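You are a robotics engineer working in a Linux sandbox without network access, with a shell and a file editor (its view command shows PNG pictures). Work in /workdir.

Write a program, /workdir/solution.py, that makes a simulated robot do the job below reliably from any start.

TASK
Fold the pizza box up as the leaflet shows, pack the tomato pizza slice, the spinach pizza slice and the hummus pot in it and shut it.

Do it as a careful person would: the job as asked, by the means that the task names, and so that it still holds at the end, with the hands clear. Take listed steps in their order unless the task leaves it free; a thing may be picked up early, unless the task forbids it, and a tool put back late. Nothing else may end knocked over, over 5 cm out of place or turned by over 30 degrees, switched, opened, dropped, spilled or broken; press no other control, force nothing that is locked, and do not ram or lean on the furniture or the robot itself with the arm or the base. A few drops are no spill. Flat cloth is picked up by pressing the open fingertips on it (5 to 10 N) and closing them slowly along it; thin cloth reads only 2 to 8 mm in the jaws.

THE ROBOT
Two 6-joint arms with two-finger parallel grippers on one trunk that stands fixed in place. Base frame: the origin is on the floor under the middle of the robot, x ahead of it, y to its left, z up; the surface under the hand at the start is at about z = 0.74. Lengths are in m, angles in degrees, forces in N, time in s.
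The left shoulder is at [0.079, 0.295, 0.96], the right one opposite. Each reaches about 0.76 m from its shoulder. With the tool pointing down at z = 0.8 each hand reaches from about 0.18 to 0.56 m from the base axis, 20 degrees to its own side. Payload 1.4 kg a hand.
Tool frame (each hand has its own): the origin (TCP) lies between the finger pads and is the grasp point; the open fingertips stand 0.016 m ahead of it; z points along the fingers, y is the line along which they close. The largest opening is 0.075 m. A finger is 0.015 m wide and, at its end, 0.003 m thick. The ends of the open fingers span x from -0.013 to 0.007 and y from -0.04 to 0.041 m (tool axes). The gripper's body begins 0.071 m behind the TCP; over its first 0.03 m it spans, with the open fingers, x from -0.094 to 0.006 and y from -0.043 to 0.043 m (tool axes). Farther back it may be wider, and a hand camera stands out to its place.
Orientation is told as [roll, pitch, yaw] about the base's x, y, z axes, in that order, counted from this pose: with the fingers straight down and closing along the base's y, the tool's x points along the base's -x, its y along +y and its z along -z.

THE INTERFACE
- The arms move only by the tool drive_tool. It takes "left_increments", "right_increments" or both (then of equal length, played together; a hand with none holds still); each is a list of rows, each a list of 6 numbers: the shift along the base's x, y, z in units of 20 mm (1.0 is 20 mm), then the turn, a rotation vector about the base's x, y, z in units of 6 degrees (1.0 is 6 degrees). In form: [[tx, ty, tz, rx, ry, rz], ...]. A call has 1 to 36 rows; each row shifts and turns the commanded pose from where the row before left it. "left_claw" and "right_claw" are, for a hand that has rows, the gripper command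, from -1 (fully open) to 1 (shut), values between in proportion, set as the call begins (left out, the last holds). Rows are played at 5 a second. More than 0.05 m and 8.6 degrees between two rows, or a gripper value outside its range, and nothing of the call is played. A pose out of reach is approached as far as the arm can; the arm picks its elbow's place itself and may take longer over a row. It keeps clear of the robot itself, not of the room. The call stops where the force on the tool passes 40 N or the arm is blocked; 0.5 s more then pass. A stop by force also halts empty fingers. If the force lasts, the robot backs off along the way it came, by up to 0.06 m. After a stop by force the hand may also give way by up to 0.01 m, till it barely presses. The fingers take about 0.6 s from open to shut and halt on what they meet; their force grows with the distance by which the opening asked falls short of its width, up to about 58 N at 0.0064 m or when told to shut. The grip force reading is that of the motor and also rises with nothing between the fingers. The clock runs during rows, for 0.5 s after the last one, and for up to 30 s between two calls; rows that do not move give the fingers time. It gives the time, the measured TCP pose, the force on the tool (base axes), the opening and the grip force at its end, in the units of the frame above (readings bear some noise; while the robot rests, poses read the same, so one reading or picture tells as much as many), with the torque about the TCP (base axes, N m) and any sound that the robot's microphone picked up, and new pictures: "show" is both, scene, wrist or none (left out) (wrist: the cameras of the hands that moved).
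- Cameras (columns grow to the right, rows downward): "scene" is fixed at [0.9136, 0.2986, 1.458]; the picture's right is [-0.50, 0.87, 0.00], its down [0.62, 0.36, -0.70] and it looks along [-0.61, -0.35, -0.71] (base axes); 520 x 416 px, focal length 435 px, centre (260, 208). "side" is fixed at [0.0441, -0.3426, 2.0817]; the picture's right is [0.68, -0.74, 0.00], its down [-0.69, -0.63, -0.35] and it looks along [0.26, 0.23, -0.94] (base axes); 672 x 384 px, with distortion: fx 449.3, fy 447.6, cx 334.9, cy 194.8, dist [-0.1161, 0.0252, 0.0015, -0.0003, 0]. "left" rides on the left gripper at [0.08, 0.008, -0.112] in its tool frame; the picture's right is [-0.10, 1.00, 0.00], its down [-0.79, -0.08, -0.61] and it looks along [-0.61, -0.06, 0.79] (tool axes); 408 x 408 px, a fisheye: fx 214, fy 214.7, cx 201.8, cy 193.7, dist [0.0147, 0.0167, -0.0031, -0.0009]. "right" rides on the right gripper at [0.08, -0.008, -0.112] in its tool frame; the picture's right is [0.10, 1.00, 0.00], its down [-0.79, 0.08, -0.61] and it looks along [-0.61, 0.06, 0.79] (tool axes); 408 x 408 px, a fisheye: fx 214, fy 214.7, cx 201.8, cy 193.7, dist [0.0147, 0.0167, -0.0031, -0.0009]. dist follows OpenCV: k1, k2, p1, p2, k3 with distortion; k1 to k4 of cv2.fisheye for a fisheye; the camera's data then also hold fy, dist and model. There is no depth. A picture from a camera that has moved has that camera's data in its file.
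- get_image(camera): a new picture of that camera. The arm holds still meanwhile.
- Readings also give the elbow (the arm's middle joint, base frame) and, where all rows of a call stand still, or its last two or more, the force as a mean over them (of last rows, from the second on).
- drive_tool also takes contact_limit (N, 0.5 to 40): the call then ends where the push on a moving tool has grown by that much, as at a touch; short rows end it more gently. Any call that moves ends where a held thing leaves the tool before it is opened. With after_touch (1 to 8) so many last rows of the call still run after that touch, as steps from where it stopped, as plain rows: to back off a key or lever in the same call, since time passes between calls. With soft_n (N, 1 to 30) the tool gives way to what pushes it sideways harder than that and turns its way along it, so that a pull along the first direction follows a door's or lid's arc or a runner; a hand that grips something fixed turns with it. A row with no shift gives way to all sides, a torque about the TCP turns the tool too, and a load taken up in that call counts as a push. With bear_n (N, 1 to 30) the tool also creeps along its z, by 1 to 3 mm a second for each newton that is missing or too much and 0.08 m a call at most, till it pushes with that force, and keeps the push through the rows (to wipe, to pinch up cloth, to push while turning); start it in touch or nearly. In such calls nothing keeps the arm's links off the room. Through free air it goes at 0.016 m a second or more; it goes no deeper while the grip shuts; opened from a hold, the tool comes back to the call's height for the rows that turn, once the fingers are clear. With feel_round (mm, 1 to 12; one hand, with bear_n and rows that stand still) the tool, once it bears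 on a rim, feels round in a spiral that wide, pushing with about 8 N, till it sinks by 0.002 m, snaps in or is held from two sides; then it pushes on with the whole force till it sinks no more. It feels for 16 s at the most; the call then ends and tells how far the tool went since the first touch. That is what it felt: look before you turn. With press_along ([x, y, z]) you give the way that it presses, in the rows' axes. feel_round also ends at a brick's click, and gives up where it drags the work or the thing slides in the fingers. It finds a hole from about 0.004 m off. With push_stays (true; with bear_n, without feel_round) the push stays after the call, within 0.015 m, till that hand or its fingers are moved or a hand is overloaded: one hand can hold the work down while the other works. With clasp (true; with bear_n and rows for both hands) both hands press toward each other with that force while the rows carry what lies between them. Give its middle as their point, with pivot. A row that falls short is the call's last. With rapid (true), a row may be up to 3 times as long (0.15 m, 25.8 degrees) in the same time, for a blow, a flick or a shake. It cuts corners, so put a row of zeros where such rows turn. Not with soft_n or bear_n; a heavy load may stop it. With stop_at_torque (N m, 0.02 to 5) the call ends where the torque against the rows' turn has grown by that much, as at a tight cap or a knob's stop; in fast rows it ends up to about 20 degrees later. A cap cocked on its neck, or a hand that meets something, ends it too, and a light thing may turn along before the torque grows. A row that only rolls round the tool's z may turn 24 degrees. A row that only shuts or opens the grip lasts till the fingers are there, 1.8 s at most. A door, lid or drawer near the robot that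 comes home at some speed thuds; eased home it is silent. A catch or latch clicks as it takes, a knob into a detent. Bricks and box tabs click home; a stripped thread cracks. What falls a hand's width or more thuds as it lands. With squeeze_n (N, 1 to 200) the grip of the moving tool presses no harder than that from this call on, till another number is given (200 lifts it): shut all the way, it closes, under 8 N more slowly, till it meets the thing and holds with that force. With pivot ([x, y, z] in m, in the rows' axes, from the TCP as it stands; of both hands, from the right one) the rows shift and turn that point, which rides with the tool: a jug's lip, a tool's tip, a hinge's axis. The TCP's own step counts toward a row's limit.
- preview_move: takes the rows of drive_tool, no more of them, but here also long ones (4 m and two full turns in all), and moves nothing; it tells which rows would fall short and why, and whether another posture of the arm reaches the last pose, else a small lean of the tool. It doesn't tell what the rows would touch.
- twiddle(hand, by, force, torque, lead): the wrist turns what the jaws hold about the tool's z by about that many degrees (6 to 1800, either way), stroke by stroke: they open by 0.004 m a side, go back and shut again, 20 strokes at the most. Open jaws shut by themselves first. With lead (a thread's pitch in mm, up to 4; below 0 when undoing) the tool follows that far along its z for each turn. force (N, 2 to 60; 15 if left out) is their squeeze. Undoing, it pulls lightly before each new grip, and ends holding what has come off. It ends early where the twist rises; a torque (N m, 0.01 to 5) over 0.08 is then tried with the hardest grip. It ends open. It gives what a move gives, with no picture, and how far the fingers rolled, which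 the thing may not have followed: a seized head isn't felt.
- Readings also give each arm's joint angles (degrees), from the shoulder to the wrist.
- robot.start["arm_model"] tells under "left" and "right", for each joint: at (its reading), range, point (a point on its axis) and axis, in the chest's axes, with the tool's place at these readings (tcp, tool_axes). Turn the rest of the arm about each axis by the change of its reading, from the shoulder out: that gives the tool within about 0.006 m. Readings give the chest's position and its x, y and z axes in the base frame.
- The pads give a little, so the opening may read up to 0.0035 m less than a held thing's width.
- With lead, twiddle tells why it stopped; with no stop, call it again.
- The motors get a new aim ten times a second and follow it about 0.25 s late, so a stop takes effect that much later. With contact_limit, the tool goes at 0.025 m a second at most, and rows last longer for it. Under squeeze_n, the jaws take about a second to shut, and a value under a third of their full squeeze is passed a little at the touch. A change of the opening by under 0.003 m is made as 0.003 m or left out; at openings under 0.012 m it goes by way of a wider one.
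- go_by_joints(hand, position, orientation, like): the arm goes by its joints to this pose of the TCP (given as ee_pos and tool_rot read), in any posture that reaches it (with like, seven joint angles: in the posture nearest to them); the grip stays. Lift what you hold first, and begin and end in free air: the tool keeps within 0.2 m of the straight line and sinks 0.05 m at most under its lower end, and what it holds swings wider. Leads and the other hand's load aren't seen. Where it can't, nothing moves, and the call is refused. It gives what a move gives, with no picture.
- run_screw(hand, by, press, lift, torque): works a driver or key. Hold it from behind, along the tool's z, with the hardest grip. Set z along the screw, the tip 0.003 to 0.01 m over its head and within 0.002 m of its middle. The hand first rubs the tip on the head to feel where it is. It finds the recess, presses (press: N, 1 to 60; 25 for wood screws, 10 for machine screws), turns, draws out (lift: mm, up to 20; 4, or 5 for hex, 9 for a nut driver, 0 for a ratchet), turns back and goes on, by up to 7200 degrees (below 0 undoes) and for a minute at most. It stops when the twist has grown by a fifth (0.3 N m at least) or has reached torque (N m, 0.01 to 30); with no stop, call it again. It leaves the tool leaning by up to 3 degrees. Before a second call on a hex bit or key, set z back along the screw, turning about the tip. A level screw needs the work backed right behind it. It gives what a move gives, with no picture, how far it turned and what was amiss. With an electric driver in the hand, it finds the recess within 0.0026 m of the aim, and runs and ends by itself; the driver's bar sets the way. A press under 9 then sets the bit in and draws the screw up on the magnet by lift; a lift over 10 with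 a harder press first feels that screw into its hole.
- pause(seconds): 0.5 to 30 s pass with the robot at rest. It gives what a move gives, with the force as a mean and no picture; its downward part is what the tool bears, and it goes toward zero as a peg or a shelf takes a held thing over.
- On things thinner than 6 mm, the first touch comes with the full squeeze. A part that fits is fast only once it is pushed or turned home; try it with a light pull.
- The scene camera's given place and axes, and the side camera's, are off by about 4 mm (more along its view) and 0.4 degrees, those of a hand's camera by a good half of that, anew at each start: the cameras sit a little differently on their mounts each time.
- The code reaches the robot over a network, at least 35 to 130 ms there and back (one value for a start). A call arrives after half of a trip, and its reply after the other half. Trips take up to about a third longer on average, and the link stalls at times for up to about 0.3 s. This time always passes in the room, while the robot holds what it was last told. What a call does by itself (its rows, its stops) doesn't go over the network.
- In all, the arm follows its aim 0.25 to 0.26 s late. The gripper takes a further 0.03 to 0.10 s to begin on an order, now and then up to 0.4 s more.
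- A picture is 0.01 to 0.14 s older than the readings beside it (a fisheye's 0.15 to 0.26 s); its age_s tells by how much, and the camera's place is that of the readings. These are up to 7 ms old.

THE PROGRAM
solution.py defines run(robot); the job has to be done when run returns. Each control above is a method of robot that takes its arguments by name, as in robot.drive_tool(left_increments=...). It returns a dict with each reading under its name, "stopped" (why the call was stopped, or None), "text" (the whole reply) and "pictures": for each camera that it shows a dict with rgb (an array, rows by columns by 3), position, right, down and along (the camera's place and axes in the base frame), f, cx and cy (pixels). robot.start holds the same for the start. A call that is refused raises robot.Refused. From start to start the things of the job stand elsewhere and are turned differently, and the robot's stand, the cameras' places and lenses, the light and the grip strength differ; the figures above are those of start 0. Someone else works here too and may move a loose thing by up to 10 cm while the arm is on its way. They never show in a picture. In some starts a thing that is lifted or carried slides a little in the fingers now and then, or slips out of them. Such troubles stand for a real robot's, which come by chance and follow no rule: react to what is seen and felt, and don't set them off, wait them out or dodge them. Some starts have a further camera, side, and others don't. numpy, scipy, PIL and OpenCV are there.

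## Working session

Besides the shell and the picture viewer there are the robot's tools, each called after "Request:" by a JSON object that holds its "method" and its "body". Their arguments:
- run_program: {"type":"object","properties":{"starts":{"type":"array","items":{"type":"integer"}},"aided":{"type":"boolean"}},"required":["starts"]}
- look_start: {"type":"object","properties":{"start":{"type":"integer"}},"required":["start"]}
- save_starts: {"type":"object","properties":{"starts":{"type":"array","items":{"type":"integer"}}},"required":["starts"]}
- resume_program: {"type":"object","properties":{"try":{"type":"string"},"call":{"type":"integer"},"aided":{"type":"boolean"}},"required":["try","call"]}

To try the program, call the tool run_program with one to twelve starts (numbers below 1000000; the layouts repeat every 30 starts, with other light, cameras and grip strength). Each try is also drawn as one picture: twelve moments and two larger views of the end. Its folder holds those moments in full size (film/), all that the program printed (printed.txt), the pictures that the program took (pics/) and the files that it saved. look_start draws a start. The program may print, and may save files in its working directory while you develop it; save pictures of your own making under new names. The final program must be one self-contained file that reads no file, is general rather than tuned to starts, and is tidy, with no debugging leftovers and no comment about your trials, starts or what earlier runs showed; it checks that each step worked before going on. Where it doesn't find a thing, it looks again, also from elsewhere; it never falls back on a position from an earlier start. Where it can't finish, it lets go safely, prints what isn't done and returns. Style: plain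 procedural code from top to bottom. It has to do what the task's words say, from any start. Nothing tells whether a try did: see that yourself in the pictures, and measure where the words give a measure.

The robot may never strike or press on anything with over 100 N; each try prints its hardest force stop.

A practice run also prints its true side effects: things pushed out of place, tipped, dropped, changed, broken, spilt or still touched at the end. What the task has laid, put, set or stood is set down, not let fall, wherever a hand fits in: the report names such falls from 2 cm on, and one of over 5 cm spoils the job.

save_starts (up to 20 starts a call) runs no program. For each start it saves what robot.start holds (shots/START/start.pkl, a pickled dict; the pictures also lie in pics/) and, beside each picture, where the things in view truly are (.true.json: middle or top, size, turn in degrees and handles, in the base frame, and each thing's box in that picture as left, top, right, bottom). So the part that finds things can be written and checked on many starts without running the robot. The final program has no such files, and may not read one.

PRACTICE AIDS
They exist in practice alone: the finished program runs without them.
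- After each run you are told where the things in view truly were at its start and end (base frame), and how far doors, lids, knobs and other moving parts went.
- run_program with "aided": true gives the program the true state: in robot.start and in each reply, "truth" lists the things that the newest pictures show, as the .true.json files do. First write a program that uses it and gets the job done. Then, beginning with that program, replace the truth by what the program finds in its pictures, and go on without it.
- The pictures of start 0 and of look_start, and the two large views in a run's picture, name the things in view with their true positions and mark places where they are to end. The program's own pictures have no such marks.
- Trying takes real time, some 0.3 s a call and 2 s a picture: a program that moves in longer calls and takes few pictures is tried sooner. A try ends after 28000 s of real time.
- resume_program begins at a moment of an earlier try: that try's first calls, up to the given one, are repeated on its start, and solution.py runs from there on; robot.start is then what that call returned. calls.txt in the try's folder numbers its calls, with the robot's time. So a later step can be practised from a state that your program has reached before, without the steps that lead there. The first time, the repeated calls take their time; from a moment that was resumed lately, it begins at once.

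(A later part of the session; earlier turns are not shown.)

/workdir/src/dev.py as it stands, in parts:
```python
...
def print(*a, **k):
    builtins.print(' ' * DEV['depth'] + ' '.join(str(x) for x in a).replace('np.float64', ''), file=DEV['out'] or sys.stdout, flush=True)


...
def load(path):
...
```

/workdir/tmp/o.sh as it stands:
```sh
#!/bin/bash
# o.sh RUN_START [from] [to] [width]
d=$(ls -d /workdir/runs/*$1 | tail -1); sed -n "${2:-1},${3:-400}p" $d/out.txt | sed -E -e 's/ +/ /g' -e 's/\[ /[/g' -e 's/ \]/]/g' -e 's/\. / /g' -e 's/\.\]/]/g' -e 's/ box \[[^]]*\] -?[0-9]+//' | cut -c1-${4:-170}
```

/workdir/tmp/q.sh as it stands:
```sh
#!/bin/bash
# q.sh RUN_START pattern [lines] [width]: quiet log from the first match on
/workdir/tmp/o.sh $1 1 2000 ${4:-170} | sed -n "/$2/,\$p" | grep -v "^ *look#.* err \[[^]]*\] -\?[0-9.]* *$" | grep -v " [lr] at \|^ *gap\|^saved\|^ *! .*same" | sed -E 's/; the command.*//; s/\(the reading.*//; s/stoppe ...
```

```bash
cd /workdir && python3 - <<'EOF'
import json,glob,numpy as np
for s in range(30):
    T={}
    for f in glob.glob(f'shots/{s}/pics/*.true.json'):
        d=json.load(open(f))
        for t in (d if isinstance(d,list) else d.get('things',d)): T[t['name']]=t
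    o=[]
    for n in ('tomato pizza slice','spinach pizza slice','hummus pot'):
        t=T.get(n)
        if t:
            c=np.array(t['centre'][:2]); o.append(f"{n[0]} {c[0]*1000:.0f},{c[1]*1000:4.0f} {t['yaw']%180:3.0f} L{np.linalg.norm(c-[.06,.3])*100:.0f} R{np.linalg.norm(c-[.06,-.3])*100:.0f}")
    print(f'{s:2d}',' | '.join(o),'| rack',T.get('drying block',{}).get('centre',[0,0])[:2])
EOF
```

```text
 0 t 260, 268 170 L20 R60 | s 411, 136  80 L39 R56 | h 580, 241  59 L52 R75 | rack [0.425, 0.308]
 1 t 575, 103 177 L55 R65 | s 463,  88 120 L46 R56 | h 353, 138 107 L33 R53 | rack [0, 0]
 2 t 351, 131 119 L34 R52 | s 591,  51 101 L59 R64 | h 640, -34   1 L67 R64 | rack [0, 0]
 3 t 272, 158 161 L26 R50 | s 474, 101 168 L46 R58 | h 616, 213   0 L56 R76 | rack [0, 0]
 4 t 382, 283 164 L32 R67 | s 521, 248  67 L46 R72 | h 633, 173  75 L59 R74 | rack [0, 0]
 5 t 259, 200  24 L22 R54 | s 404, 176  72 L37 R59 | h 589, 119   7 L56 R67 | rack [0.425, 0.308]
 6 t 413, 104 150 L40 R54 | s 582,  51  83 L58 R63 | h 722, 125 128 L68 R79 | rack [0, 0]
 7 t 360, 145 151 L34 R54 | s 687,  49  29 L68 R72 | h 591,  56  84 L58 R64 | rack [0, 0]
 8 t 349, 160  58 L32 R54 | s 502,  89  64 L49 R59 | h 645,  88  40 L62 R70 | rack [0, 0]
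 9 t 363,  98 111 L36 R50 | s 496,  54  76 L50 R56 | h 601,  39 171 L60 R64 | rack [0.525, 0.158]
10 t 418, 335 138 L36 R73 | s 636, 198   4 L58 R76 | h 441, 215  47 L39 R64 | rack [0, 0]
11 t 420, 155  86 L39 R58 | s 541,  13  45 L56 R57 | h 601, 128  81 L57 R69 | rack [0, 0]
12 t 342, 173  49 L31 R55 | s 495, 155 162 L46 R63 | h 624, 238 157 L57 R78 | rack [0, 0]
13 t 540,  26 126 L55 R58 | s 686, -92   5 L74 R66 | h 653,  13  77 L66 R67 | rack [0, 0]
14 t 331, 203 167 L29 R57 | s 458, 129  79 L43 R59 | h 589,  51   6 L58 R63 | rack [0.475, 0.258]
15 t 342, 187 102 L30 R56 | s 250, 279  85 L19 R61 | h 462, 172  90 L42 R62 | rack [0, 0]
16 t 316,  94  41 L33 R47 | s 451,  49 100 L46 R52 | h 309, 248   3 L25 R60 | rack [0.475, 0.258]
17 t 333, 171 178 L30 R54 | s 435, 130  46 L41 R57 | h 595,  78  25 L58 R66 | rack [0, 0]
18 t 352, 223 156 L30 R60 | s 751, 155  69 L71 R83 | h 640, 117  84 L61 R71 | rack [0.525, 0.258]
19 t 398,  42 162 L43 R48 | s 504,  83 147 L49 R59 | h 640,  50  13 L63 R68 | rack [0, 0]
20 t 373, 178 176 L34 R57 | s 525, 131  77 L49 R63 | h 601, 210  86 L55 R74 | rack [0, 0]
21 t 302, 148 115 L29 R51 | s 447, 133  21 L42 R58 | h 570, 214  96 L52 R72 | rack [0, 0]
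22 t 315, 290  50 L26 R64 | s 534, 253  87 L48 R73 | h 688, 189 152 L64 R80 | rack [0, 0]
23 t 379,  79   7 L39 R50 | s 566,  77 176 L55 R63 | h 717, 188 133 L67 R82 | rack [0, 0]
24 t 400, 105 125 L39 R53 | s 590, 110  80 L56 R67 | h 741, 125  15 L70 R80 | rack [0.575, 0.208]
25 t 337, 105  10 L34 R49 | s 475,  74  65 L47 R56 | h 620,  35 105 L62 R65 | rack [0, 0]
26 t 307, 162  53 L28 R52 | s 509,  75  92 L50 R59 | h 605, 158   9 L56 R71 | rack [0, 0]
27 t 321, 158  92 L30 R53 | s 345,  68  68 L37 R47 | h 519, 144 170 L48 R64 | rack [0.475, 0.258]
28 t 326, 181  27 L29 R55 | s 573,  91  11 L55 R65 | h 711, 115  12 L68 R77 | rack [0, 0]
29 t 383, 239  10 L33 R63 | s 574, 120 164 L54 R66 | h 374, 123 155 L36 R53 | rack [0, 0]
```

```bash
cd /workdir && cat > tmp/rises.py <<'EOF'
import sys,glob,re,numpy as np
rows=[]
for d in sorted(glob.glob('runs/'+sys.argv[1])):
    L=open(d+'/out.txt').read().split('\n')
    for i,l in enumerate(L):
        if '> draw_in' in l and sys.argv[2] in l:
            blk='\n'.join(L[i+1:i+5])
            r=re.search(r'rise (\S+)',blk); t=re.search(r'touch (-?[\d.]+) after',blk); z=re.search(r"'(\w+)'.* z \[.*, (\S+)\] x \[.*, (\S+)\]",blk)
            if r and t: rows.append((float(r[1]),float(t[1]),d[5:],z[1][0],round(np.degrees(np.arccos(-float(z[2])))),z[3]))
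for r in sorted(rows): print(*r,end=' | ')
a=np.array([r[:2] for r in rows]); k=np.abs(a[:,0])>3
print('\nwith',a[k,1].std(),a[k,1].mean(),'without',(a[k,1]+a[k,0]).std(),(a[k,1]+a[k,0]).mean(),'small',a[~k,1].std(),a[~k,1].mean())
EOF
python3 tmp/rises.py '1[12][0-9]_start*' hummus; python3 tmp/rises.py '1[12][0-9]_start*' slice | tail -1; grep -A12 -m1 "draw_in hummus" runs/122_start66/out.txt | cut -c1-140;  grep -A3 -m1 "draw_in hummus" runs/122_start96/out.txt | cut -c1-140; grep -A3 -m1 "draw_in hummus" runs/121_start66/out.txt | cut -c1-140
```

```text
-9.4 -4.2 111_start28 l 34 -0.4 | -9.3 -1.2 122_start66 l 36 -0.59 | -9.1 2.2 114_start23 l 41 -0.66 | -8.8 4.5 120_start54 l 41 -0.46 | -8.2 1.0 114_start6 l 36 -0.59 | -6.0 1.0 121_start49 l 36 -0.42 | -5.0 -6.2 121_start66 l 31 -0.36 | -5.0 1.3 112_start24 l 50 -0.77 | -4.2 -2.0 122_start83 l 36 -0.59 | -3.8 -2.0 120_start58 l 36 -0.59 | -3.8 1.8 114_start23 l 31 -0.52 | -2.9 -7.6 121_start83 l 36 -0.59 | -2.7 -1.7 117_start13 l 50 -0.77 | -2.5 -5.1 114_start0 l 18 -0.22 | -2.5 -4.3 114_start19 l 41 -0.66 | -2.5 -4.1 120_start52 l 41 -0.46 | -2.3 -7.3 114_start23 l 36 -0.0 | -2.3 -1.6 122_start48 l 41 -0.66 | -2.2 -2.4 114_start18 l 41 -0.66 | -1.6 -2.5 122_start54 l 36 -0.59 | -1.5 -5.1 122_start96 l 41 -0.0 | -1.5 -1.7 120_start48 l 41 -0.66 | -1.5 15.4 117_start13 r 41 -0.0 | -1.3 -5.4 121_start78 l 36 -0.42 | -1.0 11.5 117_start13 r 41 -0.0 | -0.9 -2.3 120_start32 r 41 -0.46 | -0.5 -5.2 120_start48 l 31 -0.36 | -0.2 -1.9 117_start13 l 50 -0.77 | -0.2 0.8 120_start55 l 41 -0.66 | 0.0 -7.8 122_start83 l 36 -0.42 | 0.0 -1.8 122_start54 l 41 -0.46 | 0.0 -0.7 112_start24 l 42 -0.47 | 0.0 -0.4 122_start96 l 41 -0.46 | 0.0 10.3 112_start13 l 42 -0.47 | 0.2 -2.6 114_start20 l 31 -0.52 | 0.6 -2.0 121_start72 l 31 -0.52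 | 0.7 -3.0 121_start67 l 26 -0.44 | 0.9 -2.5 114_start2 r 41 -0.46 | 1.0 -2.7 122_start67 l 26 -0.44 | 1.3 -8.5 121_start83 l 31 -0.0 | 1.7 -8.9 121_start83 l 36 -0.0 | 1.8 1.6 117_start4 l 36 -0.59 | 2.1 -3.6 112_start23 l 26 -0.0 | 2.1 -2.5 121_start66 l 41 -0.0 | 2.1 1.6 120_start54 l 31 -0.52 | 2.2 1.9 112_start18 l 42 -0.67 | 2.5 -7.9 121_start83 l 31 -0.0 | 2.6 5.0 122_start66 l 41 -0.0 | 2.7 -4.0 122_start66 l 41 -0.0 | 2.7 -3.1 122_start96 l 50 -0.0 | 2.8 -8.0 121_start83 l 26 -0.0 | 2.8 -3.8 120_start30 l 18 -0.22 | 3.0 -5.6 122_start83 l 50 -0.0 | 3.4 -3.6 114_start2 l 36 -0.42 | 3.4 -2.4 112_start13 l 50 -0.77 | 3.5 -5.4 112_start26 l 26 -0.31 | 3.8 -5.3 120_start58 l 50 -0.0 | 3.8 -3.7 117_start8 r 58 -0.0 | 4.0 -4.3 112_start23 l 42 -0.47 | 4.2 -6.6 121_start72 l 18 -0.0 | 4.4 -2.4 122_start54 l 50 -0.0 | 4.6 -6.9 114_start6 l 41 -0.0 | 4.6 -1.6 117_start9 l 26 -0.44 | 5.4 -0.2 120_start54 l 36 -0.59 | 5.8 -4.4 120_start54 l 50 -0.0 | 5.8 1.3 112_start25 l 42 -0.67 | 6.4 -4.9 112_start24 l 50 -0.0 | 7.1 -34.4 122_start96 l 36 -0.42 | 7.1 -1.1 122_start43 r 41 -0.0 | 7.1 1.1 114_start7 r 36 -0.0 | 7.2 -4.6 120_start63 l 36 -0.0 | 9.4 -2.5 111_start28 l 50 -0.0 | 9.5 -3.6 122_start73 r 41 -0.0 | 10.0 -2.9 122_start67 r 36 -0.0 | 10.7 -3.7 117_start9 r 36 -0.0 | 10.8 -0.6 122_start96 r 50 -0.0 | 13.0 -19.9 122_start83 l 41 -0.46 | 13.9 -3.5 121_start67 r 36 -0.0 | 16.9 -27.6 122_start83 l 36 -0.0 | 17.1 15.5 117_start13 r 41 -0.0 | 
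with 8.076164444398342 -3.736842105263158 without 9.22902690824608 -0.30789473684210517 small 5.046190835681244 -2.130952380952381
with 3.840238185687697 -1.6358974358974359 without 5.837403482836634 -3.71025641025641 small 2.931753570817302 -3.160999999999999
  > draw_in hummus pot
   touch rating -4.5 ('left', array([ 4.3,  2.6, -0. ])) z [0.54, -0.38, -0.75] x [0.57, 0.82, -0.0]
   rise 2.6
   touch 5.0 after 1
     tip [-6.8 -7.5  2.9] J3 59
     tip [-15.4 -15.8   5.5] J3 64
     tip [-25.4 -24.7   8.9] J3 68
     tip [-61.3 -23.5 -25. ] J3 72
   dragged [-66.5 -39.9   0. ] tip [660.9 109.  741.7] true [0.722, 0.125, 0.75]
   rise 1.3
  grip -111.0 [714.3 126.9] 90 23
  > draw_in hummus pot
   touch rating -37.4 ('left', array([ 4.7,  1.6, -0. ])) z [0.63, -0.17, -0.75] x [0.26, 0.97, -0.0]
  > draw_in hummus pot
   touch rating -4.6 ('left', array([ 4.7,  1.6, -0. ])) z [0.74, -0.2, -0.64] x [0.26, 0.97, -0.0]
   rise 2.7
   touch -3.1 after 2
  > draw_in hummus pot
   touch rating -4.1 ('left', array([ 4.7,  1.6, -0. ])) z [0.63, -0.17, -0.75] x [0.26, 0.97, -0.0]
   rise 2.1
   touch -2.5 after 1
```

```bash
cd /workdir && f(){ tmp/q.sh $1 "^> pack_next" 2000 135 | grep -v "^   *tip\|> fetch" | sed -E 's/array\(//; s/ pizza slice//' ; }; echo == 67; f 122_start67 | grep -B22 -m1 -A3 "has been moved"; echo == 54; f 122_start54 | grep -m1 -A26 "put hummus"; echo == 83;  f 122_start83 | grep -m1 -B8 -A16 "put hummus"
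```

```text
== 67
 tip [1.5 -4.8 0.8] J3 63
 tip [0.8 -14.5 0.6] J3 67
 tip [1.8 -21.8 0.2] J3 70
 dragged [0 -26.6 0] tip [410.8 84.5 753.9] true [0.417, 0.053, 0.747]
 rise -0.7
 NOTE right hand out of reach, approached as far as the arm can: row 2 (row 2: the arm would meet the other arm; short by 0.004 m and 0
 grip -18.6 [424.4 54.3] -64 21
 > draw_in spinach
 touch rating -2.2 ('left', [9.6, -19.8, -0])) z [0.14, -0.1, -0.98] x [-0.82, 0.55, -0.17]
 rise -2.1
 touch -3.8 after 2
 tip [-0 -7.8 1.1] J3 75
 tip [1.6 -16.7 1.6] J3 72
 tip [1.4 -26 1.7] J3 70
 dragged [0 -26.6 0] tip [435.8 12.7 753.8] true [0.421, 0.035, 0.747]
 rise -3.7
 grip 0.3 [431 38.8] -65 7
 > pick spinach 7
 rise 4.4
 rise 0.2
 touch 0.5 after 1
 > put spinach 7
 look#71 left 0.44 the box has been moved
 ! Halted the box has been moved
 > lay_aside spinach 7
 aside [362 110] -90 19.2
== 54
 > put hummus pot 31
 in hand [21.4 36.2] 0.27 was 1.6 to [55 16]
 touch 8.8 after 1
 t [-20.8 -38.3] 89
 food#36 spinac 0.66 err [-0 -6] 178
 s [-27.3 27.6] 87
 food#37 hummus 0.10 MISSED err [-6 8]
 food#38 hummus 0.28 MISSED err [31 103]
> pack_next 
 food#39 hummus 0.47 MISSED err [24 -17]
 food#40 hummus 0.47 MISSED err [24 -3]
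 food#41 hummus 0.75 err [-5 5]
 food#42 hummus 0.56 err [-160 -81]
 food#43 hummus 0.56 err [13 -44]
 grip 14.4 [480.7 -13.5] 5 23
 > pick hummus pot 23
 food#44 hummus 0.39 MISSED err [4 -62]
 food#45 hummus 0.24 MISSED err [104 76]
 food#46 hummus 0.35 MISSED err [-272 390]
 food#47 hummus 0.49 MISSED err [11 -44]
 food#48 hummus 0.72 err [-5 4]
 food#49 hummus 0.60 err [-164 -79]
 food#50 hummus 0.57 err [-164 -79]
 grip 1.3 [304.5 -48.5] -135 23
 > pick hummus pot 23
 food#51 hummus 0.32 MISSED err [-181 -131]
 food#52 hummus 0.45 MISSED err [24 -17]
== 83
 tip [-29 0.8 1.8] J3 66
 dragged [-26.6 0 0] tip [596.8 84.9 760.7] true [0.6, 0.083, 0.75]
 rise 3.0
 grip 8.2 [594.4 85.1] -15 31
 > pick hummus pot 31
 rise -4.3
 rise -1.3
 touch 0.3 after 2
 > put hummus pot 31
 in hand [-7.1 -0.3] 0.89 was 2.1 to [50 15]
 touch 2.8 after 1
 t [-19.9 -34.7] -91
 s [-21.6 28.8] -91
 h [61 17] 15
 touch 1.8 after 1
 touch 8.8 after 1
 t [-20.2 -35.3] -91
 s [-22.8 28.1] -91
 food#73 hummus 0.09 MISSED err [-10 -22]
 food#74 hummus 0.17 MISSED err [44 131]
> pack_next 
 food#75 hummus 1.08 err [-7 -12]
 grip 37.6 [409 -16.3] 5 23
 > pick hummus pot 23
 rise 3.4
```

```bash
cd /workdir && python3 - <<'EOF'
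import glob,re,numpy as np,collections
H=collections.defaultdict(list)
for d in sorted(glob.glob('runs/1[12][0-9]_start*')):
    name=None
    for l in open(d+'/out.txt'):
        m=re.search(r'> (put|lay_aside) (\w+)',l)
        if m: name=m[2] if m[1]=='put' else None
        m=re.search(r'set (-?[\d.]+) l at',l)
        if m and name: H[name].append((float(m[1]),d[5:]))
for k,v in H.items():
    a=np.array([x[0] for x in v]); print(k,len(a),np.percentile(a,[0,5,25,50,75,90]),[x for x in sorted(v) if x[0]>4.5])
EOF
cat > tmp/potplace.py <<'EOF'
import glob,re,sys
for d in sorted(glob.glob('runs/'+sys.argv[1])):
    s=open(d+'/out.txt').read()
    i=s.rfind('> put hummus'); 
    if i<0: continue
    t=s[i:]; t=t[:t.find('saved')]
    m=re.search(r'in hand (\[.*?\]) (\S+) was (\S+) to (\[.*\])',t)
    f=re.search(r'\nt \[.*\| s (\[.*?\]).*\| h (\[.*?\])',s)
    print(d[5:],m and ' '.join(m.groups()),'h',re.findall(r' h \[ *(\S+)',t),'true',f and f.groups())
EOF
python3 tmp/potplace.py '12[012]_start*' | tr -s ' ' | cut -c1-150
```

```text
hummus 84 [-0.4    0.815  1.9    2.5    5.225  6.21 ] [(4.9, '114_start18'), (5.2, '112_start18'), (5.3, '112_start23'), (5.3, '114_start18'), (5.3, '120_start48'), (5.4, '112_start18'), (5.4, '112_start26'), (5.4, '117_start5'), (5.7, '112_start24'), (5.7, '114_start19'), (5.7, '117_start8'), (5.8, '117_start21'), (5.9, '117_start5'), (6.0, '117_start21'), (6.3, '117_start12'), (6.3, '117_start12'), (6.5, '112_start25'), (6.6, '114_start16'), (6.8, '112_start25'), (7.7, '112_start26'), (8.4, '112_start24'), (8.8, '122_start54'), (8.8, '122_start83')]
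tomato 91 [-0.8   0.2   0.85  2.2   6.2  16.8 ] [(4.8, '112_start26'), (4.8, '117_start4'), (5.2, '112_start18'), (5.2, '114_start18'), (5.2, '117_start10'), (5.5, '114_start16'), (5.7, '112_start25'), (5.7, '112_start27'), (5.7, '114_start2'), (5.8, '112_start24'), (5.8, '117_start8'), (6.2, '114_start3'), (6.2, '117_start9'), (7.5, '117_start12'), (8.1, '114_start0'), (9.0, '117_start14'), (10.6, '121_start71'), (13.4, '121_start71'), (13.4, '121_start71'), (13.7, '121_start71'), (14.6, '114_start3'), (14.7, '114_start3'), (14.8, '114_start3'), (14.9, '114_start3'), (16.2, '112_start18'), (16.8, '112_start18'), (18.9, '112_start13'), (19.2, '112_start13'), (19.3, '112_start18'), (19.8, '112_start13'), (20.0, '112_start18'), (20.1, '112_start13'), (20.8, '112_start18'), (21.1, '112_start13'), (21.4, '112_start18')]
spinach 78 [-3.7    0.7    1.525  2.3    5.425  7.33 ] [(4.7, '117_start5'), (4.8, '112_start27'), (4.8, '122_start54'), (5.1, '114_start16'), (5.2, '121_start89'), (5.5, '114_start7'), (5.6, '112_start23'), (5.8, '117_start9'), (6.0, '117_start5'), (6.2, '117_start12'), (6.2, '121_start71'), (6.3, '117_start8'), (6.5, '112_start26'), (6.7, '114_start7'), (7.0, '112_start25'), (7.1, '120_start52'), (7.3, '121_start50'), (7.4, '112_start13'), (7.4, '112_start29'), (7.7, '120_start58'), (9.4, '117_start12'), (14.6, '121_start89'), (15.6, '121_start89'), (16.2, '121_start89'), (18.2, '112_start29')]
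120_start30 [-9.4 2.9] 0.61 -3.1 [56. 14.] h ['63.2', '56.4'] true ('[-23. 29. 11.]', '[55. 16. 13.]')
120_start31 [-0.6 -0.6] 1.0 -2.9 [58. 16.] h ['58.4'] true ('[-24. 31. 11.]', '[55. 16. 13.]')
120_start32 [1.6 0.3] 0.93 3.3 [50. 16.] h ['54.'] true ('[-25. 27. 11.]', '[53. 15. 13.]')
120_start48 [ 0.2 -0.6] 0.8 -0.2 [52. 17.] h ['54.6'] true ('[-25. 25. 11.]', '[53. 18. 13.]')
120_start52 [-2.6 0.1] 0.56 0.5 [58. 16.] h ['54.5'] true ('[-22. 29. 11.]', '[56. 15. 13.]')
120_start54 [-0.4 0.5] 0.68 -0.8 [55. 16.] h ['54.8'] true ('[-25. 28. 11.]', '[57. 16. 13.]')
120_start55 [ 0.8 -0. ] 0.99 -0.2 [54. 16.] h ['56.8'] true ('[-28. 31. 11.]', '[54. 17. 13.]')
120_start56 [-2.5 0. ] 0.76 -2.4 [55. 17.] h ['54.3'] true ('[-22. 28. 11.]', '[57. 15. 13.]')
120_start57 [4.9 0.3] 0.73 0.6 [55. 16.] h ['55.4'] true ('[-25. 30. 11.]', '[54. 20. 13.]')
120_start58 [-2.2 0.7] 0.77 0.8 [54. 16.] h ['55.'] true ('[-29. 29. 11.]', '[58. 14. 13.]')
120_start59 [-4.7 -0.8] 0.78 0.1 [54. 16.] h ['54.2'] true ('[-26. 29. 11.]', '[53. 14. 13.]')
120_start63 [0.7 0.3] 0.77 0.9 [55. 16.] h ['58.8', '55.7'] true ('[-25. 27. 11.]', '[55. 17. 13.]')
121_start46 [-2. 0.9] 0.44 2.5 [56. 16.] h ['55.7'] true ('[-25. 29. 11.]', '[54. 16. 13.]')
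121_start49 [-0.6 -0. ] 0.76 -0.7 [54. 16.] h ['53.8'] true ('[-26. 30. 11.]', '[55. 18. 13.]')
121_start50 [-3.3 0.5] 0.46 -1.1 [55. 16.] h ['53.4'] true ('[-24. 28. 11.]', '[59. 16. 13.]')
121_start65 [16.9 -0.2] 0.97 0.9 [56. 16.] h ['62.3', '59.1'] true ('[-24. 30. 11.]', '[57. 15. 13.]')
121_start66 [-3.6 1.8] 0.68 0.1 [54. 15.] h ['58.4'] true ('[-27. 30. 11.]', '[57. 14. 13.]')
121_start67 [2. 0.7] 0.79 0.4 [54. 16.] h ['54.8'] true ('[-26. 30. 11.]', '[55. 17. 13.]')
121_start71 [13.3 -0.1] 0.88 5.1 [57. 17.] h ['64.5', '58.4'] true ('[-23. 28. 11.]', '[56. 19. 13.]')
121_start72 [-1.3 -0.5] 0.81 -1.3 [57. 16.] h ['61.4', '58.6'] true ('[-23. 30. 11.]', '[57. 20. 13.]')
121_start78 [4. 0.1] 0.9 -1.1 [53. 16.] h ['56.6'] true ('[-24. 28. 11.]', '[55. 17. 13.]')
121_start83 [-13. -0.3] 0.86 0.6 [54. 15.] h ['51.9'] true ('[-26. 30. 11.]', '[51. 15. 13.]')
121_start89 [10.8 0.2] 0.79 -2.5 [54. 16.] h ['55.7'] true ('[-28. 32. 11.]', '[55. 15. 13.]')
122_start43 [-3.5 -0.1] 0.88 -3.0 [54. 16.] h ['57.8'] true None
122_start48 [ 1.9 -0.2] 0.78 0.4 [57. 16.] h ['59.1', '57.1'] true ('[-23. 29. 11.]', '[54. 18. 13.]')
122_start54 [21.4 36.2] 0.27 1.6 [55. 16.] h [] true None
122_start66 [1.7 0.3] 0.78 -1.9 [51. 14.] h ['51.9'] true ('[-25. 27. 11.]', '[53. 14. 13.]')
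122_start67 [-3.4 1.4] 0.5 -0.2 [53. 16.] h ['60.', '47.2', '57.8'] true None
122_start73 [-2.7 0.3] 0.53 0.4 [54. 16.] h ['55.8'] true None
122_start83 [-7.1 -0.3] 0.89 2.1 [50. 15.] h ['61.'] true None
```

```bash
cd /workdir; wc -c src/*.py; cat src/g_pack.py
```

```text
  6121 src/a_geom.py
 25321 src/b_track.py
 17234 src/c_arm.py
 15601 src/d_see.py
 10808 src/dev.py
  9373 src/e_place.py
 19588 src/f_fold.py
 20170 src/g_pack.py
  6938 src/h_shut.py
  2460 src/i_main.py
133614 total
from f_fold import *


# ---------------------------------------------------------------- packing the food

PAD = (0, 0, 7)                                        # mm: the point between the pads that takes the middle of a piece
HOME = mm(380, 130, 740)                               # where the left hand picks things up most easily
PLACES = {TOMATO: (-21, -38), SPINACH: (-26, 29), POT: (55, 16)}
NOTHING = cKDTree([[0, 0, 0]])
BAYS = {TOMATO: ((-90, -77), (42, -4)), SPINACH: ((-90, -12), (31, 69)), POT: ((25, -18), (90, 69))}


def width(name):
    return FOOD_SIZE[name][0] * 1000


def foot(name, T, spin=0.0):
    """The frame under the middle of a piece; x runs along a slice."""
    return T @ pose([0, 0, -FOOD_SIZE[name][2]], turn([0, 0, 90 + spin]))


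def foot_like(name, frame):
    """The frame under a piece as it was last seen, turned as nearly like this one as its shape allows."""
    spin = heading(frame) - heading(foot(name, world["food"][name]))
    return foot(name, world["food"][name], spin if name == POT else 180 * np.round(spin / 180))


def holding(frame, tilt, z=0.0):
    return spot((0, 0, 10 + z), facing(tilt=tilt), PAD, frame)


def leeway(hand, T, jaws, things, elbow=BENT):
    """How much room a pose leaves: mm from other things, the table and the trunk, and degrees in the joints, also a little higher.
    The more of the hand is crowded, the further it is below zero."""
    shape = hand_points(jaws)
    points, body = apply(T, shape), shape[:, 2] < -0.04
    room = clearance(things, points) - 4
    if room < 0:
        room -= np.maximum(0, 12 - 1000 * things.query(points, distance_upper_bound=0.012)[0]).sum() / 4
    room = min(room, 1000 * (points[body, 2].min() - TABLE) - 8, trunk_gap(points))
    for height in (0, 60):
        room = room if room < -30 else min(room, joint_room(hand, raised(T, height), elbow) - 3)
    return room


def choose_grip(name, T, things):
    """The best way to take a piece that lies so, and to set it into the box: its leeway, frame and tilt."""
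    place = world["box"] @ pose(mm(*PLACES[name], 2.6)) if world["angles"]["back"] > 20 else pose(HOME)
    tilts = [tilt for tilt in ((23, 27, 31) if name == POT else range(0, 36, 7))
             if leeway("left", holding(place, tilt), 0, NOTHING, STRETCHED) > 0]
    frames = [foot(name, T, spin) for spin in range(0, 360, 15 if name == POT else 180)]
    if in_box(T):
        frames, things = [foot_like(name, world["box"])], NOTHING
    grips = [(leeway("left", holding(frame, tilt), width(name) + 18, things), frame, tilt) for frame in frames for tilt in tilts]
    return max(grips, key=lambda grip: grip[0] if grip[0] < 0 else 20 + min(grip[0], 14) - abs(grip[2] - 10) / 5, default=(-90, T, 0))


def seek(name):
    """Look for a piece of food from one place after another, till several views agree on it."""
    views = []
    world["food"].pop(name, None)
    for x, y, tilt, yaw in LOOKOUTS:
        approach("left", over_table(x, y, 0.98, tilt, yaw), jaws=WIDEST, squeeze_n=200)
        views.append(take_view("left"))
        if find_food(name, views + [take_view(camera) for camera in world["cameras"]]) > 1:
            break
    if name not in world["food"]:
        raise NotDone(f"the {name} was not found")
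    for view in views:
        carve(view)


def see_food(name, hand, reach=0.13):
    """Find a piece anew from where the hand is, and the hand's height with it. Gives whether it lies where it was thought to."""
    before, view = world["food"][name], take_view(hand)
    if not any(find_food(name, [view], before, r) for r in sorted({reach, 0.13})):
        seek(name)
        return False
    rise = rise_of(view, name, world["food"][name])
    print(f"rise {rise:.1f}")
    if abs(rise) > 3:
        correct(hand, raised(true_pose(hand), -rise), true_joints(hand))
        view["pose"] = raised(view["pose"], -rise)
        find_food(name, [view], world["food"][name], 0.032)
    carve(view)
    now = world["food"][name]
    return np.linalg.norm((now - before)[:2, 3]) < 0.02 and (name == POT or abs(now[:3, 0] @ before[:3, 0]) > cosd(15))


def touch_down(hand, T, press):
    """Lower the tool from close above till it bears lightly. Gives by how many mm it stays above the pose."""
    move(hand, T, step=0.005, push=(0, 0, 0))
    high = (true_pose(hand) - T)[2, 3] * 1000
    for _ in range(4):
        follow(hand, [raised(T, high - z) for z in (1, 2, 2, 2)], (0, 0, -press))
        before, high = high, (true_pose(hand) - T)[2, 3] * 1000
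        if before - high < 3:
            break
    print(f"touch {high:.1f} after {_ + 1}")
    return high


def way_in(name, things):
    """The first stretch of the shortest clear way over the table to where a piece can be picked up, or None."""
    T = world["food"][name]
    steps = np.array(list(product(range(-30, 7), range(-12, 25), [0])))
    shifts, start = steps * 0.0125, np.abs(steps).sum(1).argmin()
    places = T[:3, 3] + shifts
    fingers = T[:3, 3] + RING[::2] * 0.025 + mm(-30, 0, 50)
    room, finger_room = (things.query(points + shifts[:, None], distance_upper_bound=0.03)[0].min(1) * 1000
                         for points in (food_rim(name, T)[::2], fingers))
    free = (room > min(4, room[start] - 1)) & (places[:, 0] > min(world["near edge"] + 0.05, T[0, 3] - 0.001))
    toll = np.where(free, 7 - 3 * ramp(room, 3, 20) - 3 * ramp(finger_room, 5, 25), 1e6)
    links = cKDTree(shifts).sparse_distance_matrix(cKDTree(shifts), 0.029).multiply(toll)
    costs, previous = dijkstra(links, indices=start, return_predecessors=True)
    ends = (costs < 3) & (costs > 0) & (steps % 2 == 0).all(1) & (np.linalg.norm(places - world["left"]["points"][1], axis=1) < 0.68)
    for k in sorted(np.where(ends)[0], key=lambda k: costs[k]):
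        if choose_grip(name, pose(shifts[k]) @ T, things)[0] > 5:
            most = 0.08 if name == POT else 0.055
            while np.linalg.norm(shifts[previous[k]]) > 0.8 * most:
                k = previous[k]
            return shifts[k] * min(1, most / np.linalg.norm(shifts[k]))
    return None


def touching(name, along, axes, z=0):
    """The pose with the shut fingertips over a piece, a little way (mm) from its middle."""
    lowest = (7 * (axes[2, 0] < -0.1), -3 * np.clip(3 * axes[2, 1], -1, 1), 16)
    return spot(along + (0, 0, z), axes, lowest, pose(world["food"][name][:3, 3]))


def choose_touch(name, way, things):
    """The hand, the place on a piece and the tool's axes with which to draw it along this way."""
    T, best, chosen = world["food"][name], -np.inf, None
    places = [-5 * unit(way)] if name == POT else [along * T[:3, 1] for along in (0, 22, -22, 41, -41)]
    for hand, along, tilt, swing, spin in product(HANDS, places, (10, 18, 26, 31, 36, 41, 50, 58, 66), (0, 20, -20), (0, 45, -45, 90, -90)):
        bearing = np.degrees(np.arctan2(*(T[:2, 3] - world[hand]["points"][0, :2])[::-1]))
        axes = turn([0, 0, bearing + swing]) @ facing(tilt=tilt) @ turn([0, 0, spin])
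        ease = -np.linalg.norm(along) / 12 - tilt / 20 - abs(swing) / 20 - abs(spin) / 45 - 3 * (hand == "right")
        ease -= 12 * (name != POT) * ramp(tilt, 34, 48) + 25 * (tilt > 45 and abs(spin) < 90)     # tilted so, the pads no longer touch
        rating = ease + 12
        for share in (0, 0.5, 1):
            if rating > best:
                room = leeway(hand, pose(share * way) @ touching(name, along, axes), 0, things, STRETCHED - 6 * share)
                rating = min(rating, ease + room / 2 - 30 * (room < 0))
        if rating > best:
            best, chosen = rating, (hand, along, axes)
    print(f"touch rating {best:.1f} {chosen[:2]} z {chosen[2][:, 2].round(2).tolist()} x {chosen[2][:, 0].round(2).tolist()}")
    return chosen


def draw_in(name):
    """Slide a piece, under the lightly pressing fingertips, toward where it can be picked up."""
    things, follows = obstacles(name), 0.94
    press = 4 if name == POT else min(3.8, 2.6 + 0.4 * world["idle drags"])
    way = way_in(name, things)
    way = (0.02 * unit((HOME - world["food"][name][:3, 3]) * [1, 1, 0]) if way is None else way) / follows
    hand, along, axes = choose_touch(name, way, things)
    park(OTHER[hand])
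    approach(hand, touching(name, along, axes, 60), 105 if hand == "left" else 200, jaws=0, squeeze_n=200)
    if see_food(name, hand):
        start = world["food"][name][:3, 3]
        move(hand, touching(name, along, axes, 14))
        settle(hand, touching(name, along, axes, 14), 3)
        if -9 < touch_down(hand, touching(name, along, axes), press) < 12:
            T, push = true_pose(hand), press * (0.5 * unit(way) @ world["box"][:3, :3] - [0, 0, 1])
            for shares in stretches(np.linspace(0, 1, int(np.linalg.norm(way) / 0.012) + 2), 4):
                risen = (true_pose(hand) - T)[2, 3] * 1000
                if risen > -5:
                    follow(hand, [raised(pose(share * way) @ T, risen) for share in shares], push, fade=1, rest=0)
                    print(f"  tip {(true_pose(hand) - T)[:3, 3] * 1000} J3 {read_joints(hand)[2]:.0f}")
                    DEV['peek'] and peek(hand, 'drag')
            world["food"][name] = pose((true_pose(hand) - T)[:3, 3] * [follows, follows, 0]) @ world["food"][name]
        print(f"dragged {way * 1000} tip {apply(true_pose(hand), mm(7, 0, 16)) * 1000} true {DEV['things'].get(name, {}).get('centre')}")
        let_up(hand, 80)
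        see_food(name, hand)
        world["idle drags"] = (world["idle drags"] + 1) * ((world["food"][name][:3, 3] - start) @ way < 0.3 * way @ way)
    park("right")


def pick(name, frame, tilt):
    """Take a piece by its sides. Gives its pose in the frame under the fingers, or None."""
    jaws = width(name) + (12 if in_box(frame) else 18)
    approach("left", holding(frame, tilt, 60), jaws=jaws, squeeze_n=200)
    if in_box(frame):
        look("left")
    for z, reach in ((32, 0.024 if in_box(frame) else 0.13), (27, 0.024)):
        if not see_food(name, "left", reach):
            return None
        frame = foot_like(name, frame)
        move("left", holding(frame, tilt, z), step=0.01)
        settle("left", holding(frame, tilt, z), 1.5)
    for astray in (0.0035 if name == POT else 0.008, 0.007 if name == POT else 0.014):
        high = touch_down("left", holding(frame, tilt), 1.5)
        if high > 9:
            break
        correct("left", raised(true_pose("left"), -high), true_joints("left"))
        find_food(name, [take_view("left")], world["food"][name], 0.024)
        frame = foot_like(name, frame)
        off = (frame[:3, 3] - apply(true_pose("left"), mm(*PAD))) @ frame[:3, :3]
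        peek("left", f"high {high:.1f} off {off[:2] * 1000}")
        if abs(off[0]) < astray and abs(off[1]) < astray + 0.003:
            if shut_on(name):
                return pose([off[0], 0, 0]) @ inverse(frame) @ world["food"][name]
            break
        move("left", raised(true_pose("left"), 9), holding(frame, tilt, 9), step=0.006)
        settle("left", holding(frame, tilt, 9))
    stay("left", 3, jaws=jaws, squeeze_n=200)
    move("left", lifted(true_pose("left"), 65))
    if high > 9 and not in_box(frame):
        draw_in(name)
    return None


def holds(name):
    return -12 < opening("left") - width(name) < 3


def shut_on(name):
    for _ in range(3):
        if opening("left") > width(name) + 1:
            stay("left", 6, jaws=0, squeeze_n=5 if name == POT else 3.5)
    peek("left", "shut")
    return holds(name)


def free_floor():
    """The corners (mm) of the part of the floor that the lid's wings and flap leave free."""
    far, near = (85 - 40 * sind(max(0, world["angles"][name] - 91)) for name in WINGS)
    return np.array([0.5 - near, -77]), np.array([far + 1, 69])


def place_for(name):
    """Where in the box a piece goes: its usual place, or a little farther from what is packed already."""
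    outline = apply(inverse(foot(name, pose())), food_rim(name, pose()))[:, :2] * 1000
    outline = np.vstack([outline, [(x, side * (width(name) / 2 + 8)) for x in (-8, 8) for side in (-1, 1)]])
    shifts = np.stack(np.meshgrid(*[np.arange(-6.0, 7)] * 2), -1).reshape(-1, 2)
    points = (shifts + PLACES[name])[:, None] + outline
    others = np.vstack([[1, 1, 0]] + [food_rim(other, T) for other, T in world["packed"].items()])[:, :2] * 1000
    low, high = free_floor()
    room = np.min([cKDTree(others).query(points)[0], (points - low).min(2), (high - points).min(2)], 0).min(1)
    return shifts[np.argmax(np.minimum(room, 6) - 0.15 * np.linalg.norm(shifts, axis=1))] + PLACES[name]


def lower(T):
    """Lower the left hand in stages till it, or what it holds, bears. Gives by how many mm it stays above the pose."""
    for z in (22, 7):
        move("left", raised(T, z), step=0.008)
        if (true_pose("left") - T)[2, 3] * 1000 > z + 7:
            return (true_pose("left") - T)[2, 3] * 1000
        settle("left", raised(T, z), 1.2)
    return touch_down("left", T, 1.5)


def set_down(name, T, most=11):
    """Lower the held piece and let go, unless it comes to rest too many mm too high. Gives by how many it did."""
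    high = lower(T)
    peek("left", f"set {high:.1f}")
    if high < most:
        stay("left", 4, jaws=width(name) + 7, squeeze_n=200)
    move("left", raised(true_pose("left"), 65 - high), step=0.012)
    return high


def carry(name, goal):
    """Take the held piece to a pose, no higher than the things on the way require."""
    things, load = obstacles(name), np.vstack([hand_points(60), RING * 0.055 + mm(*TIP), RING * 0.03 + mm(*TIP)])
    for height in (66, 100, 130):
        ends = lifted(true_pose("left"), height), lifted(goal, height)
        if clearance(things, np.vstack([apply(T, load) for T in between(*ends, 0.015, 10)])) > 9:
            break
    move("left", *ends, goal, step=0.015)


def put(name, tilt, seat):
    """Lay the held piece in the box; if it then lies too far along, take it as before and set it right. Gives whether it lies there."""
    def under():
        return world["box"] @ pose(mm(*place, 2.6) - [seat[0, 3], 0, 0])

    place = place_for(name)
    carry(name, holding(under(), tilt, 62))
    views = look("left")
    frame = true_pose("left") @ inverse(holding(pose(), tilt))
    T, score = search_food(views[:1], name, frame @ seat, 0.024, 0)
    print("in hand", (inverse(frame) @ T)[:2, 3] * 1000, round(score, 2), "was", round(seat[0, 3] * 1000, 1), "to", place)
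    if score > 0.45 and abs((inverse(frame) @ T)[1, 3]) < 0.005:
        seat[0, 3] = (inverse(frame) @ T)[0, 3]
    for tries_left in range(4, -1, -1):
        if not holds(name):
            return False
        high = set_down(name, holding(under(), tilt))
        if high >= 11:
            seat[0, 3] += np.sign(place[0]) * (0.007 if high > 28 else -0.005)
            continue
        world["food"][name] = under() @ seat
        review()
        astray = world["packed"].get(name, pose())[:2, 3] * 1000 - place
        if name not in world["packed"] or lies_well(name) or abs(astray[0]) < 2 or abs(astray[1]) > 8 or not tries_left:
            return True
        approach("left", holding(under(), tilt, 62), jaws=width(name) + 10, squeeze_n=200)
        look("left")
        world["food"][name] = world["box"] @ world["packed"].pop(name)
        if lower(holding(under(), tilt)) < max(7, high + 4):
            shut_on(name)
        move("left", raised(true_pose("left"), 22), step=0.008)
        seat[0, 3] += astray[0] / 1000
    return False


def take(name):
    """Bring a piece within reach and pick it up. Gives the hand's tilt and the piece's pose under the fingers, or None."""
    picks = 0
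    for _ in range(12):
        rating, frame, tilt = choose_grip(name, world["food"][name], obstacles(name))
        print("grip", round(rating, 1), frame[:2, 3] * 1000, round(heading(frame)), tilt)
        picks = (picks + 1) * (rating > 0 and picks < 3)
        if not picks and in_box(world["food"][name]):
            break
        seat = pick(name, frame, tilt) if picks else draw_in(name)
        if seat is not None:
            return tilt, seat
    return None


def lay_aside(name, tilt, seat, needed):
    """Lay the held piece on the table, clear of all things and of the room that is needed."""
    def rating(frame):
        rim = food_rim(name, frame @ seat)[::2]
        room = min(clearance(things, rim), clearance(needed, rim), 1000 * (rim[:, 0].min() - world["near edge"]) + 10, 20)
        if room > 5:
            room = min(room, 8 + leeway("left", holding(frame, tilt), width(name) + 18, things))
        return room - 30 * np.linalg.norm(frame[:3, 3] - HOME)

    things = obstacles(name)
    places = product(world["near edge"] + np.arange(0.02, 0.32, 0.015), np.arange(0.05, 0.4, 0.02), range(-90, 91, 30))
    frame = max((pose([x, y, TABLE], turn([0, 0, spin])) for x, y, spin in places), key=rating)
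    print("aside", frame[:2, 3] * 1000, round(heading(frame)), round(rating(frame), 1))
    carry(name, holding(frame, tilt, 40))
    set_down(name, holding(frame, tilt), np.inf)
    world["food"][name] = frame @ seat
    see_food(name, "left")


def make_room(stage, cost):
    """Lay aside the food that keeps the box from a much better place for a stage. Gives whether there was any."""
    box, least = choose_station(stage, cKDTree(other_things()))
    needed = room_needed(stage, box)
    names = [name for name, T in world["food"].items() if least < cost - 40 and clearance(needed, food_rim(name, T)) < 10]
    for name in names:
        park("right")
        held = take(name)
        if held:
            lay_aside(name, *held, needed)
    return bool(names)


def fetch(name):
    """Pick a piece up and lay it in the box, or else back on the table. Gives whether it lies in the box."""
    held = take(name)
    try:
        return bool(held) and put(name, *held)
    finally:
        if held and holds(name):
            lay_aside(name, *held, room_needed("pack", world["box"]))


def review():
    """See how the pieces lie in the box."""
    approach("left", spot((-10, 0, 110), facing(tilt=12)), jaws=WIDEST, squeeze_n=200)
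    views = look("left")
    for name in PLACES:
        T = world["box"] @ world["packed"].pop(name) if name in world["packed"] else world["food"].get(name)
        if T is not None and in_box(T):
            world["food"].pop(name, None)
            if any(find_food(name, views, T, reach) for reach in (0.024, 0.1)) and in_box(world["food"][name]):
                world["packed"][name] = inverse(world["box"]) @ world["food"].pop(name)
                print(name[0], world["packed"][name][:2, 3] * 1000, round(heading(world["packed"][name])))


def lies_well(name):
    """Whether a piece is in the box, and leaves room for the pieces to come and for the lid's wings and flap."""
    if name not in world["packed"]:
        return False
    rim = food_rim(name, world["packed"][name])[:, :2] * 1000
    bounds = [free_floor()] + [BAYS[name]] * (len(world["packed"]) < len(PLACES))
    return all((rim > low).all() and (rim < high).all() for low, high in bounds)


def hindrance(name):
    """Nothing for a piece that can be picked up where it lies; the more, the farther off another is, or if it is hemmed in."""
    if name not in world["food"] or choose_grip(name, world["food"][name], obstacles(name))[0] > 0:
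        return 0.0
    return np.linalg.norm(world["food"][name][:3, 3] - HOME) + (way_in(name, obstacles(name)) is None)


def unpacked():
    """The pieces that are not in the box, and those in it that are still worth setting right."""
    return [name for name in PLACES if name not in world["packed"] or not lies_well(name) and world["attempts"].count(name) < 3]


def pack_next():
    """Pack the missing piece that is easiest to get at."""
    place_box("pack")
    park("right")
    name = min(unpacked(), key=lambda name: world["attempts"].count(name) // 2 + hindrance(name))
    world["attempts"].append(name)
    if name in world["packed"]:
        world["food"][name] = world["box"] @ world["packed"].pop(name)
    if name not in world["food"]:
        seek(name)
    if not fetch(name):
        seek(name)
        review()
    return not unpacked()
```

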